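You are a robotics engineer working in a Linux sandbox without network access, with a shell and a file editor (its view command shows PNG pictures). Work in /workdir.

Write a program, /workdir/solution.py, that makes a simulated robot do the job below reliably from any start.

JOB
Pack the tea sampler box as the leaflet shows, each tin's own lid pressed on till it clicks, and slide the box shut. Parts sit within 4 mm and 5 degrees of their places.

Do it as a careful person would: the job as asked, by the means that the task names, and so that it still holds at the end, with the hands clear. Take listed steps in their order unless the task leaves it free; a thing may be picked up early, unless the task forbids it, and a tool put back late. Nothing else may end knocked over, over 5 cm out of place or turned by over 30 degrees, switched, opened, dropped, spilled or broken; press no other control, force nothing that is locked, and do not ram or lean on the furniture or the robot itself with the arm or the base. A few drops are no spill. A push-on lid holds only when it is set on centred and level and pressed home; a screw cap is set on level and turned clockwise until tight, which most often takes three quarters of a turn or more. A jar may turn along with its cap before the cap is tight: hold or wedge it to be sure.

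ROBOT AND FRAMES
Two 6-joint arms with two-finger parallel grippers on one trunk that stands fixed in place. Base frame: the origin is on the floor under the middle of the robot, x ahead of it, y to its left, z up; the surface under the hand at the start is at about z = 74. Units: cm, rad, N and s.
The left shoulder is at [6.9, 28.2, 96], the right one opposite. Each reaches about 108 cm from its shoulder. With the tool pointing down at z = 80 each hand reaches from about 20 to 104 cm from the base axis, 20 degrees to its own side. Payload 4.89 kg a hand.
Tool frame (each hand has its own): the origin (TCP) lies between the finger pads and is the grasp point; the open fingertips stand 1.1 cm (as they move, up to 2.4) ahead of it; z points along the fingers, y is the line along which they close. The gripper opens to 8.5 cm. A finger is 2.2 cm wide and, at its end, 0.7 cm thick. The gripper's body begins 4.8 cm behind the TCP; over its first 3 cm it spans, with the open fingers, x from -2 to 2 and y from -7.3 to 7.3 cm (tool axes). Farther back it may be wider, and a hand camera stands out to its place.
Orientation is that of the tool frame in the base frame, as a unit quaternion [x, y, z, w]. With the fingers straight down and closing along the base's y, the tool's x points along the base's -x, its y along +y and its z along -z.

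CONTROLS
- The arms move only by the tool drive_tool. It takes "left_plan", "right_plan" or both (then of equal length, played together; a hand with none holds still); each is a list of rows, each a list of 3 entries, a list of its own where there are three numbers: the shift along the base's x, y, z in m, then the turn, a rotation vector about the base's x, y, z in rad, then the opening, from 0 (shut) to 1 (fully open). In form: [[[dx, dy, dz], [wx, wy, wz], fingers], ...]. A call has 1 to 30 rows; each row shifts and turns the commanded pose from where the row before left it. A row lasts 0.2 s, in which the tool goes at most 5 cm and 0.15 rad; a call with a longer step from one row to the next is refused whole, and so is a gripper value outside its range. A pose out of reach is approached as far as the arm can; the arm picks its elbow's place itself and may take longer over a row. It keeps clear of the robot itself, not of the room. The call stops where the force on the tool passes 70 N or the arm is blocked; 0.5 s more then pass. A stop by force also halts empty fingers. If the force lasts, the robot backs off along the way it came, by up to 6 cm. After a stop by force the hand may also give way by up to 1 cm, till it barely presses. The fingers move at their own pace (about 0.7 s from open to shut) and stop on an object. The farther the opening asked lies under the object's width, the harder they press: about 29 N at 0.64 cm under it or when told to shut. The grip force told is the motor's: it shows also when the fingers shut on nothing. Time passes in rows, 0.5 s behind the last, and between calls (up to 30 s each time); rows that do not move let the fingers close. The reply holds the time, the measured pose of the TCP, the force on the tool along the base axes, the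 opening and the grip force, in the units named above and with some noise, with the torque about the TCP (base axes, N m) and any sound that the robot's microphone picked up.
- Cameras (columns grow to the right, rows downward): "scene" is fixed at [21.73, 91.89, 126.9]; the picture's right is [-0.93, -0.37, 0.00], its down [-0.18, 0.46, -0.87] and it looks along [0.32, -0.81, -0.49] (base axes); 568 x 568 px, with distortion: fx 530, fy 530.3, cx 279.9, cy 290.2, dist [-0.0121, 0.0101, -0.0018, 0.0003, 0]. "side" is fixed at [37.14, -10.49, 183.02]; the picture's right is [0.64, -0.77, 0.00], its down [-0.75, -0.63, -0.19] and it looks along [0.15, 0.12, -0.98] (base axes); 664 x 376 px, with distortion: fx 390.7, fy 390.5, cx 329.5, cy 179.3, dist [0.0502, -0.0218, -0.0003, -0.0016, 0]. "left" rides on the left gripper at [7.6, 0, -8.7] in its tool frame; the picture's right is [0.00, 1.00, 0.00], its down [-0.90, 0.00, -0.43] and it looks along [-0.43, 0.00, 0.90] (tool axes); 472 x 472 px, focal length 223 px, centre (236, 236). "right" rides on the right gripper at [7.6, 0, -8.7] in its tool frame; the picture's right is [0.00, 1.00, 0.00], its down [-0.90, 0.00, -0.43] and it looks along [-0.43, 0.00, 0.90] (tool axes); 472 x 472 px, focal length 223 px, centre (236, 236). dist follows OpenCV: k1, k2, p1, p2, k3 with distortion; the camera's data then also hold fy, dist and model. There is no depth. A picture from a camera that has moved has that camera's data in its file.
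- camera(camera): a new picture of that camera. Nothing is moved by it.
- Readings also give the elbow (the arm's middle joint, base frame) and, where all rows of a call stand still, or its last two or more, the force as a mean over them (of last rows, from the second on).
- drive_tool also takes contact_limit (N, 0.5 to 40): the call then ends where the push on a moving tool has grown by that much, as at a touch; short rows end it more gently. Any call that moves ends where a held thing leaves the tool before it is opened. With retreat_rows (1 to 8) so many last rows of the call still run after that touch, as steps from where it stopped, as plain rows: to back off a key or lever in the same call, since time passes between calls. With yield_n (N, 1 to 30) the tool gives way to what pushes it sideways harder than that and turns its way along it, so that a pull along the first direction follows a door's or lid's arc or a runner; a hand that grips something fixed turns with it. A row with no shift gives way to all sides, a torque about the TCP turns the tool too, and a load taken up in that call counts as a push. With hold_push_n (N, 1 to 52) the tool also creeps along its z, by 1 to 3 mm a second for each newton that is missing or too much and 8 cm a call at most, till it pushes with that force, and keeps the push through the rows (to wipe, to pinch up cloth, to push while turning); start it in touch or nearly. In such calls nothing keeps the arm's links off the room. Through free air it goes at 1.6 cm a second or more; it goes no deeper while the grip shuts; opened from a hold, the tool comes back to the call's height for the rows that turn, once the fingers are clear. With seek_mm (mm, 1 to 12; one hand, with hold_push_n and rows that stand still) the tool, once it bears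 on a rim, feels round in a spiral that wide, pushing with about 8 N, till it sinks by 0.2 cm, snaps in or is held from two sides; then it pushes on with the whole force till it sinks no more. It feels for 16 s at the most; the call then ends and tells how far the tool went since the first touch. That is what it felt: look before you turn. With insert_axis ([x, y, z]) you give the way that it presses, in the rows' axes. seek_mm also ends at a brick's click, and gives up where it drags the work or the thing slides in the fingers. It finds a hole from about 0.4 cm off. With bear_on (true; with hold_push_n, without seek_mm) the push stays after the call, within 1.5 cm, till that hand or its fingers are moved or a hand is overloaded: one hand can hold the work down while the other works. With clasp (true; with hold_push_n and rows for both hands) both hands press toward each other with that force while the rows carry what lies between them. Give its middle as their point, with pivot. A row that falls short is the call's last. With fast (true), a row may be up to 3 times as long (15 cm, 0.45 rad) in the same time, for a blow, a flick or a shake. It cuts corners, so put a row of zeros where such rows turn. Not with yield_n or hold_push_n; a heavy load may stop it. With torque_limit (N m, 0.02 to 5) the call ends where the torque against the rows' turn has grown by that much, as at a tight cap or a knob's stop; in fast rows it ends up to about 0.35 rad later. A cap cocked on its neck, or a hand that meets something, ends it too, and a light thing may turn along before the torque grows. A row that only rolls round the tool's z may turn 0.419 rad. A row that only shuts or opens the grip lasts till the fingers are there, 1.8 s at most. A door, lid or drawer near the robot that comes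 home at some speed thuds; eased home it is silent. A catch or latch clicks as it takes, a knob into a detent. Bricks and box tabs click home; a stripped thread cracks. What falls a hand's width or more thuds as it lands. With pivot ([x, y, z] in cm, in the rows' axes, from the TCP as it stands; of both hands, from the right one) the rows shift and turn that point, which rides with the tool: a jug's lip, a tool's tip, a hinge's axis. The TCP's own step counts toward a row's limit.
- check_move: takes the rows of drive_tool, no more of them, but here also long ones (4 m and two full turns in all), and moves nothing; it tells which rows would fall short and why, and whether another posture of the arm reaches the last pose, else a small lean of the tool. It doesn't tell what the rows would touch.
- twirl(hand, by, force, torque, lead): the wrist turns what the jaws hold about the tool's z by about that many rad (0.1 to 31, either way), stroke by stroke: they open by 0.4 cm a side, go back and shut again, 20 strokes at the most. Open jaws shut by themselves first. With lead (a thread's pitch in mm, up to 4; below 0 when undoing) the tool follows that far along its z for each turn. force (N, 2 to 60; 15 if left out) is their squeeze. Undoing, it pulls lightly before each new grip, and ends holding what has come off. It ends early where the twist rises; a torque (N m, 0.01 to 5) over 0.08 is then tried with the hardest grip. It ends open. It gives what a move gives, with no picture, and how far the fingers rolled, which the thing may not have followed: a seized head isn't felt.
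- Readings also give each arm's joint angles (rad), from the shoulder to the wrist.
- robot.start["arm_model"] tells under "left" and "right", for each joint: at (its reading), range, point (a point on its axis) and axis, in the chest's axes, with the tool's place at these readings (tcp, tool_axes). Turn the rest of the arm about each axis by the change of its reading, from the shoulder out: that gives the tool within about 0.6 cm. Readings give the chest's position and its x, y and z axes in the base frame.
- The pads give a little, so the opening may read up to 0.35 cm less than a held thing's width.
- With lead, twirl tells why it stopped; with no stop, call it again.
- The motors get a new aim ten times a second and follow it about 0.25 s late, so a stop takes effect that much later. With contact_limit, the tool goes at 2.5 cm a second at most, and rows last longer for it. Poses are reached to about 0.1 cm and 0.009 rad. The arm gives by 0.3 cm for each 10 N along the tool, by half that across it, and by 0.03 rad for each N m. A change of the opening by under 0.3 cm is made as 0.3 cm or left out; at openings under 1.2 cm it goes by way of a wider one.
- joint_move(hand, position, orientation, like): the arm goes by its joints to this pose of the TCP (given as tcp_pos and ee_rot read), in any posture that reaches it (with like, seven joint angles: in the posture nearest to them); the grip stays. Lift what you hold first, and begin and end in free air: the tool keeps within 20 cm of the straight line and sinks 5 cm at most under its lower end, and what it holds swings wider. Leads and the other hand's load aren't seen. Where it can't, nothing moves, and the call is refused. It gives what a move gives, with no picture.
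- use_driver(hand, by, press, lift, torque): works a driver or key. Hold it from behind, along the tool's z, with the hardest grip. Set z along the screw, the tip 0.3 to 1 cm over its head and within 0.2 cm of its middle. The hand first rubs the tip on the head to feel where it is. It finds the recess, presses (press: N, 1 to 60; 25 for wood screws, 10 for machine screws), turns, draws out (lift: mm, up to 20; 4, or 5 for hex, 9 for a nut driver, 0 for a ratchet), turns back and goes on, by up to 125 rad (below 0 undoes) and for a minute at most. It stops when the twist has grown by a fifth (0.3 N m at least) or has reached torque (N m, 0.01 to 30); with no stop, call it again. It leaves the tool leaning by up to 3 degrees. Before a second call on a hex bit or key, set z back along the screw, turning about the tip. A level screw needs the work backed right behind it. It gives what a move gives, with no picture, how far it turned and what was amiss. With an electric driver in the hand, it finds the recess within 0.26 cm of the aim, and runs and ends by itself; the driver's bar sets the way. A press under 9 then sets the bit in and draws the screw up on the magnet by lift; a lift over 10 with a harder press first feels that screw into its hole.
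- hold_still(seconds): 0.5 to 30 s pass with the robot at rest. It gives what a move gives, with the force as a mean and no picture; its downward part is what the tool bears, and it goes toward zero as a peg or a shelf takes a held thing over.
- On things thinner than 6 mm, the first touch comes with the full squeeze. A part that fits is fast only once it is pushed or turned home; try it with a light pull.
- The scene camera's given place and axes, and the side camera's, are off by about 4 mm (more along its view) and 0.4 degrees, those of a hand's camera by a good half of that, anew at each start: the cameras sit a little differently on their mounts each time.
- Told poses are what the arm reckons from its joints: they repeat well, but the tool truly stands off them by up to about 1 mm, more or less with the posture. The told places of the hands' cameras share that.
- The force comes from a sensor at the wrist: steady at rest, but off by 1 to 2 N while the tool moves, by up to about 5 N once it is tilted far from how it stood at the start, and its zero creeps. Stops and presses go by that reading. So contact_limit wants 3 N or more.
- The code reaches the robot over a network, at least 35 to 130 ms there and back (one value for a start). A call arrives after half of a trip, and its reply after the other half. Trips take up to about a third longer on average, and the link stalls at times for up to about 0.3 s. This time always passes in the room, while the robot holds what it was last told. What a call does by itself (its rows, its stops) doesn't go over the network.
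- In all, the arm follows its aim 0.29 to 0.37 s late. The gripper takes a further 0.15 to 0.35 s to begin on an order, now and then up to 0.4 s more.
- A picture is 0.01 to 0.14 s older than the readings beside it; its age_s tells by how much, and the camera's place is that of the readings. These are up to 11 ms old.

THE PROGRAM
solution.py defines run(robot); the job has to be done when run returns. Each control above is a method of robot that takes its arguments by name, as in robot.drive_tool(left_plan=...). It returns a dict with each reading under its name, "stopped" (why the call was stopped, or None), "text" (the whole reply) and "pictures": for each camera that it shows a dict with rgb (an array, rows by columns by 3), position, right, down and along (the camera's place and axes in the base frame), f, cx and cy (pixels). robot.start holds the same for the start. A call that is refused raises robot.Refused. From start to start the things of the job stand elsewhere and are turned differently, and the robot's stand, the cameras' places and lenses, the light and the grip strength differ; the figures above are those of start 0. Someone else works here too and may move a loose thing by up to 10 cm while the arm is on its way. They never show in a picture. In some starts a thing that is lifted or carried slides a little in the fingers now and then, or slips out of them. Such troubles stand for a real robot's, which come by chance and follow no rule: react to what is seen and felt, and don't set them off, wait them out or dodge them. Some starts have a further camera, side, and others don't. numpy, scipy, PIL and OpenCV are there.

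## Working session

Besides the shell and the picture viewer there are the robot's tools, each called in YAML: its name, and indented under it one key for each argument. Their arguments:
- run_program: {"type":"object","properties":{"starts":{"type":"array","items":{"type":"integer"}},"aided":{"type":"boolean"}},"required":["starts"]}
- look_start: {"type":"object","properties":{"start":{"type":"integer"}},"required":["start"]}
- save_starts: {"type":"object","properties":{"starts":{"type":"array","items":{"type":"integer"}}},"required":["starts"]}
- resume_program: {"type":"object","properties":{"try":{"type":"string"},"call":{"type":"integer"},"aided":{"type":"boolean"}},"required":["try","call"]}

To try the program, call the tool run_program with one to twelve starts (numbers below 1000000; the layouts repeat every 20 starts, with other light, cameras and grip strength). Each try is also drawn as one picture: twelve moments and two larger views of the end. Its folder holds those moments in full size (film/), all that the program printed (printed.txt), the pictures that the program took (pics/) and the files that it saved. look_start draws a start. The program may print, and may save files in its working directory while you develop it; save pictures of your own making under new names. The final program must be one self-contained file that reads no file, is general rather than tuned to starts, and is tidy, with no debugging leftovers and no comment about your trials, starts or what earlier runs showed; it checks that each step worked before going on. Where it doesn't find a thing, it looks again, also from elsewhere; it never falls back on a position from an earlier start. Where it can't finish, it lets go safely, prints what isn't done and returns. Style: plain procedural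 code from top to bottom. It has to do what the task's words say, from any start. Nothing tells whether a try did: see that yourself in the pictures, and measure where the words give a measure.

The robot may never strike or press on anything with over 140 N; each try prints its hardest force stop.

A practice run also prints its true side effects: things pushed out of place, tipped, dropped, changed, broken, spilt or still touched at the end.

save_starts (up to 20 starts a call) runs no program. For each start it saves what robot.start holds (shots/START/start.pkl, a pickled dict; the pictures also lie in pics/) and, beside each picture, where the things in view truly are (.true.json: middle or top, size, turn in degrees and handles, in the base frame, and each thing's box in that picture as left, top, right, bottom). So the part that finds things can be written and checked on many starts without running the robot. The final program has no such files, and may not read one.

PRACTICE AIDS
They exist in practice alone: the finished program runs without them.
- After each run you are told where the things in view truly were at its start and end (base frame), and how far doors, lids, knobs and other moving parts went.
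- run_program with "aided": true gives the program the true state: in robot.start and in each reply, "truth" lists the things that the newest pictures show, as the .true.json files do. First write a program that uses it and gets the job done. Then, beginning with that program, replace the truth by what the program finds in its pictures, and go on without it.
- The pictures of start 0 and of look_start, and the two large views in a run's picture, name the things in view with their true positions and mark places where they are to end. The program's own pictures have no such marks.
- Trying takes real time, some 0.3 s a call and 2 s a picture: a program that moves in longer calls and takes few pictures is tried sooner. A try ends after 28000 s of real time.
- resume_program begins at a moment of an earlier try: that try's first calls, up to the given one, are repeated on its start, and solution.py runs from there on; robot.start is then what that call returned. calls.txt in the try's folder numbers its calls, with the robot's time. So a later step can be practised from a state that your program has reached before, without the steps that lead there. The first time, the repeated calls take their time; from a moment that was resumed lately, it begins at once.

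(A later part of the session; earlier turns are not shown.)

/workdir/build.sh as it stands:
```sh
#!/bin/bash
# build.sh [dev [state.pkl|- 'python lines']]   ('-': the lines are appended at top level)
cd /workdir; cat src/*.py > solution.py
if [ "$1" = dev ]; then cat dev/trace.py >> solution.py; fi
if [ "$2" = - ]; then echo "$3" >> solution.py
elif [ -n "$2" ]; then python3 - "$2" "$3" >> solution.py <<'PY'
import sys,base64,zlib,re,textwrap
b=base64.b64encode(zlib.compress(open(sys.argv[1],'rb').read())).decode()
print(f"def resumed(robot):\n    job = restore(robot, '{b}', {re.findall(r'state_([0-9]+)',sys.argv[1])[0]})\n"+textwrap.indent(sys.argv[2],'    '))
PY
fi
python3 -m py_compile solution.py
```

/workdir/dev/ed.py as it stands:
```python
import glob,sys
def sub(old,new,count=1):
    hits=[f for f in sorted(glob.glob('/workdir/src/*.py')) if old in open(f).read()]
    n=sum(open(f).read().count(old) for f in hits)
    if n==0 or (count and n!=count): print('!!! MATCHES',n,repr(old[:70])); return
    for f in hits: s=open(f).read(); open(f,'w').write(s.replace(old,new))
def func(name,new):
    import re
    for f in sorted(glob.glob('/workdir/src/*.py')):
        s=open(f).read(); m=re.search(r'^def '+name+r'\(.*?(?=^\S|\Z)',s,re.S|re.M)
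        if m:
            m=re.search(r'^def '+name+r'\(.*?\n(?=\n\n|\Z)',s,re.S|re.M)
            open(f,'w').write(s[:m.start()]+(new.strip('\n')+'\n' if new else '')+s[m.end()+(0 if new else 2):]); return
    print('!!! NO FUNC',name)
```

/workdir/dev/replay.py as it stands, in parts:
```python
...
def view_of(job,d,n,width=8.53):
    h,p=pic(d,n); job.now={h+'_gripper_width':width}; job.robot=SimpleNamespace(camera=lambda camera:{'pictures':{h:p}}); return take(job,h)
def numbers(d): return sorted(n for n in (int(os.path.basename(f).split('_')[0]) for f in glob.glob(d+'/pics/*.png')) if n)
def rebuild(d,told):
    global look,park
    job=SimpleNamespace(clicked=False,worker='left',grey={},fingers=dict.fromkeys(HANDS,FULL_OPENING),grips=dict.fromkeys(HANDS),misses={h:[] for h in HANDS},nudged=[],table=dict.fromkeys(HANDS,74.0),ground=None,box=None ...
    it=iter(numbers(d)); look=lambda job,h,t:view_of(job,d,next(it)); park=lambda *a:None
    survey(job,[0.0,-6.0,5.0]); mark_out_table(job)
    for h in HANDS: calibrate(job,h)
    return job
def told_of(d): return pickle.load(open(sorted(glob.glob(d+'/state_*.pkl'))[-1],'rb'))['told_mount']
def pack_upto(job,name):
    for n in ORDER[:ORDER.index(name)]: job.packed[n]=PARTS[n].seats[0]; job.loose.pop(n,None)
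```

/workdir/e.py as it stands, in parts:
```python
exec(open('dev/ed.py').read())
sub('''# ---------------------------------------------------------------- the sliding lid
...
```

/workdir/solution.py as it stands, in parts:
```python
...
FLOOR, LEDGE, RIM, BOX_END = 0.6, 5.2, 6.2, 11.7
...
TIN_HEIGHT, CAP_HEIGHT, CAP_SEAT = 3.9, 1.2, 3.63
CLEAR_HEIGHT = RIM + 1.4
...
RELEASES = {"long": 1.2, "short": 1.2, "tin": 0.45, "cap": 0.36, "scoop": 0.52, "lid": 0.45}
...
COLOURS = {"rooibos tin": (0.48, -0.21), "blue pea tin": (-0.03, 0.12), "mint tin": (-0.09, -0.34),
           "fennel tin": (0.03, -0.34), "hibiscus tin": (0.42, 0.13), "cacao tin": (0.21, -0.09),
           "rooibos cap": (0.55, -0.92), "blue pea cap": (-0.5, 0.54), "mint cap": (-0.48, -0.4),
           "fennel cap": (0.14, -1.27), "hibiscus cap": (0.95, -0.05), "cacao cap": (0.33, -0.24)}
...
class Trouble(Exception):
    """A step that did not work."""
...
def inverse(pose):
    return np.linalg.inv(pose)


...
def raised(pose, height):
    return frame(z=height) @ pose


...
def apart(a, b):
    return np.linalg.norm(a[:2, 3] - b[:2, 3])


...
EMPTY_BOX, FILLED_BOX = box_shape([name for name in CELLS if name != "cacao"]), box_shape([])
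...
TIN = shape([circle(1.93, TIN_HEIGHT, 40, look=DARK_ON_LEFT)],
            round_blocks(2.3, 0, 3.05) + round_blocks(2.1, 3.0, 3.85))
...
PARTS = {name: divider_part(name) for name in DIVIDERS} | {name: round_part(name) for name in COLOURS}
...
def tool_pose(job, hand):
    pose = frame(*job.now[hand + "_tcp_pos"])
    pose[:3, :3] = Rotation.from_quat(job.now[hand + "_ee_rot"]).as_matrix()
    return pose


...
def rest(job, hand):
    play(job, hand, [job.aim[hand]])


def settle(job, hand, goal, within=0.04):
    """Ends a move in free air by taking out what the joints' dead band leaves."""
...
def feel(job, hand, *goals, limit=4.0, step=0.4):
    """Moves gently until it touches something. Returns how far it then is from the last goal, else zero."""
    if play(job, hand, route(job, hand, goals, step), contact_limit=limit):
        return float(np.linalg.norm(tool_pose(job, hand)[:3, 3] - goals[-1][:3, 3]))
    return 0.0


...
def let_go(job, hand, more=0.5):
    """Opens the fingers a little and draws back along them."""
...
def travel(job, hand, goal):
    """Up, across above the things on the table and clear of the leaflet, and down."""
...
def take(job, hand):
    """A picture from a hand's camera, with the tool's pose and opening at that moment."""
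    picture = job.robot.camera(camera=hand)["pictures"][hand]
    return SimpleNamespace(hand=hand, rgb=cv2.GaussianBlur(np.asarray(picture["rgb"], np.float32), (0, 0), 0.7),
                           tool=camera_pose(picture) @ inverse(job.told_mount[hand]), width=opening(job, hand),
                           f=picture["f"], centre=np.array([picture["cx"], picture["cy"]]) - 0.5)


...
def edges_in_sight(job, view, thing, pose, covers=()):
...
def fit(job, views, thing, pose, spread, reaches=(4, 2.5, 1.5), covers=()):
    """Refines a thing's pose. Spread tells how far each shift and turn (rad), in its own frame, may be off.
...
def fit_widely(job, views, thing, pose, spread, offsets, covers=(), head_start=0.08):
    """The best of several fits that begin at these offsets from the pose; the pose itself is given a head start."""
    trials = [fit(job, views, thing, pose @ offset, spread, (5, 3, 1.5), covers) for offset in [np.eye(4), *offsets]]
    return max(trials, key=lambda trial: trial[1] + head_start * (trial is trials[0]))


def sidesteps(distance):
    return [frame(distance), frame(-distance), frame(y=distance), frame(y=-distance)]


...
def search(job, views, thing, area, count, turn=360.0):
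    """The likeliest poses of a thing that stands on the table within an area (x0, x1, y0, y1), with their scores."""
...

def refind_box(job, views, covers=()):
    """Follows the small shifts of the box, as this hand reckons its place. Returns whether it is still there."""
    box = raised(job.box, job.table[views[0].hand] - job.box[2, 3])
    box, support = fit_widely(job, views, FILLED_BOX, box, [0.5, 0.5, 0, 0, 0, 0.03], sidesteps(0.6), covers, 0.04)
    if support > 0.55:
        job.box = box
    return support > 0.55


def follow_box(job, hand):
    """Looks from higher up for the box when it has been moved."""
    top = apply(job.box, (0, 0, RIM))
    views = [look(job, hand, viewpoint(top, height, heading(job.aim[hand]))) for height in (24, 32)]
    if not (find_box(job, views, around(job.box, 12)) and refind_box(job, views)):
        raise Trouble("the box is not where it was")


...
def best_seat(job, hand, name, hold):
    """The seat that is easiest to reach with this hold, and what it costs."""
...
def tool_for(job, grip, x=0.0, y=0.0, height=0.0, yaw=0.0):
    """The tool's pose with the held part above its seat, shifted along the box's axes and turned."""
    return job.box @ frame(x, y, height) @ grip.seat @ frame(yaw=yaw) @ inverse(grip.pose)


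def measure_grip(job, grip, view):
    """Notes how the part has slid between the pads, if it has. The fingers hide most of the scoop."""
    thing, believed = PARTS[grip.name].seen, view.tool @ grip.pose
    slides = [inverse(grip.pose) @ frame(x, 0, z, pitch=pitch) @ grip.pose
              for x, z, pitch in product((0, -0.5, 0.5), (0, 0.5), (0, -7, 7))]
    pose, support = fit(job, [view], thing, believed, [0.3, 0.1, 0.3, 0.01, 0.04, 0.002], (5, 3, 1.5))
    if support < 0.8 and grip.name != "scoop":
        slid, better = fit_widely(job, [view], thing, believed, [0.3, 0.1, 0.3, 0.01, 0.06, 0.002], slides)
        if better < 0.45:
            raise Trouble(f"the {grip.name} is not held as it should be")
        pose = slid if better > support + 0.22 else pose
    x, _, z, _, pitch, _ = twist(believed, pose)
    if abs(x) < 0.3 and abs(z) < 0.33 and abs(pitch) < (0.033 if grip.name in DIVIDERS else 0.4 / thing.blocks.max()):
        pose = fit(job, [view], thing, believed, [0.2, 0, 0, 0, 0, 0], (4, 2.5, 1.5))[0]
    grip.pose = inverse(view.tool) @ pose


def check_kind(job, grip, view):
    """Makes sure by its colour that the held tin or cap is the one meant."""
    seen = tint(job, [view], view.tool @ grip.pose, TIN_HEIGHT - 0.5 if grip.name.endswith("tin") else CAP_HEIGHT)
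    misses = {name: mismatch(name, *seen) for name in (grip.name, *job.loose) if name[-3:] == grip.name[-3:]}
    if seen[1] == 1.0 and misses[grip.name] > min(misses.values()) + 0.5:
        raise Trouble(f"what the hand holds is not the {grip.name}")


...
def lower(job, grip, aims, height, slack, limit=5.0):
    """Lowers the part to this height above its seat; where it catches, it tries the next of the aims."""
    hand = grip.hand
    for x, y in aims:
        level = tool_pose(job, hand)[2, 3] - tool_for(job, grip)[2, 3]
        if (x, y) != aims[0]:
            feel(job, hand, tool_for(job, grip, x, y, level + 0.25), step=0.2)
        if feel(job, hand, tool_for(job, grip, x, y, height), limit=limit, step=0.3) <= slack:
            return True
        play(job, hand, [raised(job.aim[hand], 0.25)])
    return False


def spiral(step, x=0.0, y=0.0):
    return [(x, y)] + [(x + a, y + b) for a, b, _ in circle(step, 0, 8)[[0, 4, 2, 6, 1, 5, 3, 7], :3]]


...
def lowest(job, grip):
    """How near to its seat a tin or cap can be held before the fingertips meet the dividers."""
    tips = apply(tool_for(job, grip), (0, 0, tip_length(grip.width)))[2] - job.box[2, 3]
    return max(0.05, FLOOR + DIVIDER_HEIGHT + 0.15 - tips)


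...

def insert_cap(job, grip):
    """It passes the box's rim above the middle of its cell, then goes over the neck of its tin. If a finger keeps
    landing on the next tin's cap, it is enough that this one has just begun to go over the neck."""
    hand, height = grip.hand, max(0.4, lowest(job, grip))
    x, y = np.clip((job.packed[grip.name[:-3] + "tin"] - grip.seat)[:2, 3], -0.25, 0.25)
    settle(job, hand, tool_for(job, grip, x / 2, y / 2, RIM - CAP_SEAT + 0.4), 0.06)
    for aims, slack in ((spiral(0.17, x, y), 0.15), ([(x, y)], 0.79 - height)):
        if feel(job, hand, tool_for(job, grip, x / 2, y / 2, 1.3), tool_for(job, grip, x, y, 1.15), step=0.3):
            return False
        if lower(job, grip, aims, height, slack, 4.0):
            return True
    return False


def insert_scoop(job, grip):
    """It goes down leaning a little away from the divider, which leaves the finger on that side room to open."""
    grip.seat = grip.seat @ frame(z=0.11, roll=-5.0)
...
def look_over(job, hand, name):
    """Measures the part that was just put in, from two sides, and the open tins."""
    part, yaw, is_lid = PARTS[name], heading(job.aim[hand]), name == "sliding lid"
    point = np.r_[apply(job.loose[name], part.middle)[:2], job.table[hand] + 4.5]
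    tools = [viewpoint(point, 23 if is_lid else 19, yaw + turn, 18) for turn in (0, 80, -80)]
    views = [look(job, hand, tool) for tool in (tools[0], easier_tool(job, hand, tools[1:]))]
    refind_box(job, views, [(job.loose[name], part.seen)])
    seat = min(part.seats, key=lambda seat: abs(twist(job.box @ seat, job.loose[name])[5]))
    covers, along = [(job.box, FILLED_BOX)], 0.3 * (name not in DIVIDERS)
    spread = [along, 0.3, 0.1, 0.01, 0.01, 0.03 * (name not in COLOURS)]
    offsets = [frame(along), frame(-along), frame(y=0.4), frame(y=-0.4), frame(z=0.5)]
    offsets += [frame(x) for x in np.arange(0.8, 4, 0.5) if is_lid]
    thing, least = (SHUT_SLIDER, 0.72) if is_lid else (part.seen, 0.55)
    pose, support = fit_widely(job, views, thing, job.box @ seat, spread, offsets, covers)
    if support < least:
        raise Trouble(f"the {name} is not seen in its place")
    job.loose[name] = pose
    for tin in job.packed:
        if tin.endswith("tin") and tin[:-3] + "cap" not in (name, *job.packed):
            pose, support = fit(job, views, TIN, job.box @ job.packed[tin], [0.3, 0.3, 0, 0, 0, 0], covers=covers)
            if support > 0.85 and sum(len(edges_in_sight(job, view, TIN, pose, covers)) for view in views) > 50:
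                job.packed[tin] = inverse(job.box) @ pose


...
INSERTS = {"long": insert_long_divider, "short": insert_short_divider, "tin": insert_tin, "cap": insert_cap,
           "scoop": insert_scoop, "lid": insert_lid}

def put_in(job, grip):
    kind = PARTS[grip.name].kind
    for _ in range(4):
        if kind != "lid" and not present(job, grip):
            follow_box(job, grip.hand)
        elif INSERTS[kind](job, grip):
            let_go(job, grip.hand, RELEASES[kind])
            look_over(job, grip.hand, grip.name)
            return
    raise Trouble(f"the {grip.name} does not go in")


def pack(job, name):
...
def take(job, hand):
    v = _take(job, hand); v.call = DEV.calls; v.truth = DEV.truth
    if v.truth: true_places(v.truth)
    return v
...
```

```bash
cd /workdir && python3 - <<'E'
exec(open('dev/ed.py').read())
func('refind_box','''
def refind_box(job, views, covers=(), head_start=0.04):
    """Follows the small shifts of the box and the open tins in it, as this hand reckons their places. Returns whether
    the box is still there."""
    box, spread = raised(job.box, job.table[views[0].hand] - job.box[2, 3]), [0.5, 0.5, 0, 0, 0, 0.03]
    box, support = fit_widely(job, views, FILLED_BOX, box, spread, sidesteps(0.6), covers, head_start)
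    if support < 0.55:
        return False
    job.box, covers = box, [(box, FILLED_BOX), *covers]
    for tin in job.packed:
        if tin.endswith("tin") and tin[:-3] + "cap" not in job.packed:
            pose, support = fit(job, views, TIN, box @ job.packed[tin], [0.3, 0.3, 0, 0, 0, 0], covers=covers)
            if support > 0.85 and sum(len(edges_in_sight(job, view, TIN, pose, covers)) for view in views) > 50:
                job.packed[tin] = inverse(box) @ pose
    return True
''')
sub('''    for tin in job.packed:
        if tin.endswith("tin") and tin[:-3] + "cap" not in (name, *job.packed):
            pose, support = fit(job, views, TIN, job.box @ job.packed[tin], [0.3, 0.3, 0, 0, 0, 0], covers=covers)
            if support > 0.85 and sum(len(edges_in_sight(job, view, TIN, pose, covers)) for view in views) > 50:
                job.packed[tin] = inverse(job.box) @ pose
''','')
sub('''    """Measures the part that was just put in, from two sides, and the open tins."""''','''    """Measures the part that was just put in, from two sides."""''')
func('present','''
def present(job, grip, box_is_sure):
    """Carries the held part to above its seat and measures it and the box there. Returns whether the box is where it
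    was. From so near, the two edges of a wall look alike, so a jump is not believed if the box has just been found."""
    grip.seat, box = best_seat(job, grip.hand, grip.name, inverse(grip.pose))[0], job.box
    travel(job, grip.hand, tool_for(job, grip, height=CLEAR_HEIGHT - grip.seat[2, 3]))
    rest(job, grip.hand)
    view = take(job, grip.hand)
    measure_grip(job, grip, view)
    if grip.name in COLOURS:
        check_kind(job, grip, view)
    covers = [(view.tool @ grip.pose, PARTS[grip.name].seen)]
    return refind_box(job, [view], covers, 0.3 if box_is_sure else 0.04) and apart(box, job.box) < 0.45
''')
func('put_in','''
def put_in(job, grip):
    kind = PARTS[grip.name].kind
    for count in range(4):
        if (kind == "lid" or present(job, grip, count > 0)) and INSERTS[kind](job, grip):
            let_go(job, grip.hand, RELEASES[kind])
            look_over(job, grip.hand, grip.name)
            return
        if kind != "lid":
            follow_box(job, grip.hand)
    raise Trouble(f"the {grip.name} does not go in")
''')
func('insert_cap','''
def insert_cap(job, grip):
    """It passes the box's rim above the middle of its cell, goes over the neck of its tin and takes the tin along to
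    that middle. If a finger keeps landing on the next cap, it is enough that this one has begun to go over the neck."""
    hand, height = grip.hand, max(0.4, lowest(job, grip))
    x, y = np.clip((job.packed[grip.name[:-3] + "tin"] - grip.seat)[:2, 3], -0.25, 0.25)
    settle(job, hand, tool_for(job, grip, x / 2, y / 2, RIM - CAP_SEAT + 0.4), 0.06)
    for aims, slack in ((spiral(0.17, x, y), max(0.15, 0.66 - height)), ([(x, y)], 0.79 - height)):
        if feel(job, hand, tool_for(job, grip, x / 2, y / 2, 1.3), tool_for(job, grip, x, y, 1.15), step=0.3):
            return False
        if lower(job, grip, aims, height, slack, 4.0):
            feel(job, hand, tool_for(job, grip, height=height_of(job, grip) + 0.03), step=0.1)
            feel(job, hand, tool_for(job, grip, height=height), step=0.1)
            return True
    return False
''')
sub('''def measure_grip(job, grip, view):''','''def height_of(job, grip):
    return tool_pose(job, grip.hand)[2, 3] - tool_for(job, grip)[2, 3]


def measure_grip(job, grip, view):''')
sub('''        level = tool_pose(job, hand)[2, 3] - tool_for(job, grip)[2, 3]
        if (x, y) != aims[0]:
            feel(job, hand, tool_for(job, grip, x, y, level + 0.25), step=0.2)''','''        if (x, y) != aims[0]:
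            feel(job, hand, tool_for(job, grip, x, y, height_of(job, grip) + 0.25), step=0.2)''')
E
./build.sh; awk 'length>120' solution.py; python3 - <<'E'
import glob,re,numpy as np
a=[]
for f in glob.glob('/workdir/runs/06[137]_*/log.txt'):
    L=open(f).read().split('\n')
    for p,l in zip(L,L[1:]):
        m=re.search(r'refind_box FILLED_BOX (\S+) \[(.*)\]',l)
        if m and ('measure_grip' in p or 'kind' in p): a.append(np.hypot(*np.array(m[2].split(),float)[:2]))
a=np.array(a); print(len(a),np.percentile(a,[50,90,99]),np.sort(a)[-12:].round(2))
E
cat > /tmp/g.py <<'E'
exec(open('/workdir/dev/replay.py').read())
def save(job,d,n,v):
    job.aim=None; pickle.dump({k:x for k,x in vars(job).items() if k not in('robot','now')},open(f'{d}/state_{n}.pkl','wb'))
for d,t,name,ns,n in (('runs/066_start119','runs/067_start119','cacao cap',(453,457),499),('runs/066_start118','runs/067_start118','rooibos cap',(376,379),379)):
    job=rebuild(d,told_of(t)); pack_upto(job,name); refind_box(job,[view_of(job,d,k,5.1) for k in ns]); save(job,d,n,None)
    cams=[int(l.split()[0]) for l in open(d+'/calls.txt') if l.strip().endswith('camera')]; print(d,[(c,p) for c,p in zip(cams[::-1],numbers(d)[::-1]) if abs(p-n)<9])
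E
python3 /tmp/g.py
```

```text
450 [0.03605551 0.0702111  0.14601223] [0.11 0.12 0.12 0.12 0.12 0.13 0.13 0.16 0.19 0.19 0.19 0.22]
runs/066_start119 [(456, 506), (453, 502), (450, 499), (446, 495), (443, 492)]
runs/066_start118 [(340, 381), (338, 379), (335, 376)]
```

```bash
cd /workdir; ls; cat build.sh; wc -l src/*.py solution.py; ls runs | tail -30; diff solution.py solution_clean_v1.py | head -150
```

```text
__pycache__
ba.py
build.sh
dev
e.py
geo.py
lib0.py
m1.py
m2.py
m3.py
m4.py
m5.py
m6.py
mont.py
par.sh
pics
runs
shots
solution.py
solution_clean_v1.py
src
src_v1
src_v2
start0
summ.py
t1.py
t10.py
t11.py
t12.py
t13.py
t14.py
t15.py
t16.py
t17.py
t18.py
t19.py
t2.py
t20.py
t21.py
t22.py
t23.py
t24.py
t25.py
t26.py
t27.py
t28.py
t29.py
t3.py
t30.py
t31.py
t32.py
t4.py
t5.py
t6.py
t7.py
t8.py
t9.py
t_cal.py
t_cal2.py
v
#!/bin/bash
# build.sh [dev [state.pkl|- 'python lines']]   ('-': the lines are appended at top level)
cd /workdir; cat src/*.py > solution.py
if [ "$1" = dev ]; then cat dev/trace.py >> solution.py; fi
if [ "$2" = - ]; then echo "$3" >> solution.py
elif [ -n "$2" ]; then python3 - "$2" "$3" >> solution.py <<'PY'
import sys,base64,zlib,re,textwrap
b=base64.b64encode(zlib.compress(open(sys.argv[1],'rb').read())).decode()
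print(f"def resumed(robot):\n    job = restore(robot, '{b}', {re.findall(r'state_([0-9]+)',sys.argv[1])[0]})\n"+textwrap.indent(sys.argv[2],'    '))
PY
fi
python3 -m py_compile solution.py
    55 src/a_head.py
   320 src/b_geom.py
   264 src/c_arm.py
   166 src/d_vision.py
   433 src/e_search.py
   276 src/f_grip.py
   388 src/g_steps.py
    83 src/h_run.py
  1985 solution.py
  3970 total
063_start226
063_start227
063_start228
064_start227
065_start100
065_start101
065_start102
065_start103
065_start104
065_start105
065_start106
065_start107
065_start108
065_start109
065_start110
065_start111
066_start112
066_start113
066_start114
066_start115
066_start116
066_start117
066_start118
066_start119
066_start121
066_start125
066_start126
066_start127
067_start118
067_start119
1004,1017c1004,1010
< def refind_box(job, views, covers=(), head_start=0.04):
<     """Follows the small shifts of the box and the open tins in it, as this hand reckons their places. Returns whether
<     the box is still there."""
<     box, spread = raised(job.box, job.table[views[0].hand] - job.box[2, 3]), [0.5, 0.5, 0, 0, 0, 0.03]
<     box, support = fit_widely(job, views, FILLED_BOX, box, spread, sidesteps(0.6), covers, head_start)
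<     if support < 0.55:
<         return False
<     job.box, covers = box, [(box, FILLED_BOX), *covers]
<     for tin in job.packed:
<         if tin.endswith("tin") and tin[:-3] + "cap" not in job.packed:
<             pose, support = fit(job, views, TIN, box @ job.packed[tin], [0.3, 0.3, 0, 0, 0, 0], covers=covers)
<             if support > 0.85 and sum(len(edges_in_sight(job, view, TIN, pose, covers)) for view in views) > 50:
<                 job.packed[tin] = inverse(box) @ pose
<     return True
---
> def refind_box(job, views, covers=()):
>     """Follows the small shifts of the box, as this hand reckons its place. Returns whether it is still there."""
>     box = raised(job.box, job.table[views[0].hand] - job.box[2, 3])
>     box, support = fit_widely(job, views, FILLED_BOX, box, [0.5, 0.5, 0, 0, 0, 0.03], sidesteps(0.6), covers, 0.04)
>     if support > 0.55:
>         job.box = box
>     return support > 0.55
1142,1152d1134
< def lacks_lettering(job, views, pose, covers):
<     """Whether a cap at this pose would show its top, while the pictures show something plain there, like its inside."""
<     grid = apply(pose, patch(*[np.linspace(-0.9, 0.9, 13)] * 2, [CAP_HEIGHT])[:, :3])
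<     tops = [np.log(colours_at(job, view, grid) + 10).reshape(13, 13, 3)
<             for view in views if in_sight(job, view, grid, [(pose, CAP), *covers]).all()]
<     if not tops:
<         return False
<     top = np.mean(tops, 0)
<     return (top - cv2.GaussianBlur(top, (0, 0), 2.0)).std((0, 1)).max() < 0.042
< 
< 
1180d1161
<     doubt += 0.3 * (part.kind == "cap" and lacks_lettering(job, views, pose, known))
1522,1525d1502
< def height_of(job, grip):
<     return tool_pose(job, grip.hand)[2, 3] - tool_for(job, grip)[2, 3]
< 
< 
1551,1554c1528,1530
< def present(job, grip, box_is_sure):
<     """Carries the held part to above its seat and measures it and the box there. Returns whether the box is where it
<     was. From so near, the two edges of a wall look alike, so a jump is not believed if the box has just been found."""
<     grip.seat, box = best_seat(job, grip.hand, grip.name, inverse(grip.pose))[0], job.box
---
> def present(job, grip):
>     """Carries the held part to above its seat and measures it and the box there. Returns whether the box was there."""
>     grip.seat = best_seat(job, grip.hand, grip.name, inverse(grip.pose))[0]
1561,1562c1537
<     covers = [(view.tool @ grip.pose, PARTS[grip.name].seen)]
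<     return refind_box(job, [view], covers, 0.3 if box_is_sure else 0.04) and apart(box, job.box) < 0.45
---
>     return refind_box(job, [view], [(view.tool @ grip.pose, PARTS[grip.name].seen)])
1568a1544
>         level = tool_pose(job, hand)[2, 3] - tool_for(job, grip)[2, 3]
1570c1546
<             feel(job, hand, tool_for(job, grip, x, y, height_of(job, grip) + 0.25), step=0.2)
---
>             feel(job, hand, tool_for(job, grip, x, y, level + 0.25), step=0.2)
1621,1622c1597,1598
<     """It passes the box's rim above the middle of its cell, goes over the neck of its tin and takes the tin along to
<     that middle. If a finger keeps landing on the next cap, it is enough that this one has begun to go over the neck."""
---
>     """It passes the box's rim above the middle of its cell, then goes over the neck of its tin. If a finger keeps
>     landing on the next tin's cap, it is enough that this one has just begun to go over the neck."""
1626c1602
<     for aims, slack in ((spiral(0.17, x, y), max(0.15, 0.66 - height)), ([(x, y)], 0.79 - height)):
---
>     for aims, slack in ((spiral(0.17, x, y), 0.15), ([(x, y)], 0.79 - height)):
1630,1631d1605
<             feel(job, hand, tool_for(job, grip, height=height_of(job, grip) + 0.03), step=0.1)
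<             feel(job, hand, tool_for(job, grip, height=height), step=0.1)
1652c1626
<     """Measures the part that was just put in, from two sides."""
---
>     """Measures the part that was just put in, from two sides, and the open tins."""
1667a1642,1646
>     for tin in job.packed:
>         if tin.endswith("tin") and tin[:-3] + "cap" not in (name, *job.packed):
>             pose, support = fit(job, views, TIN, job.box @ job.packed[tin], [0.3, 0.3, 0, 0, 0, 0], covers=covers)
>             if support > 0.85 and sum(len(edges_in_sight(job, view, TIN, pose, covers)) for view in views) > 50:
>                 job.packed[tin] = inverse(job.box) @ pose
1911,1912c1890,1893
<     for count in range(4):
<         if (kind == "lid" or present(job, grip, count > 0)) and INSERTS[kind](job, grip):
---
>     for _ in range(4):
>         if kind != "lid" and not present(job, grip):
>             follow_box(job, grip.hand)
>         elif INSERTS[kind](job, grip):
1916,1917d1896
<         if kind != "lid":
<             follow_box(job, grip.hand)
```

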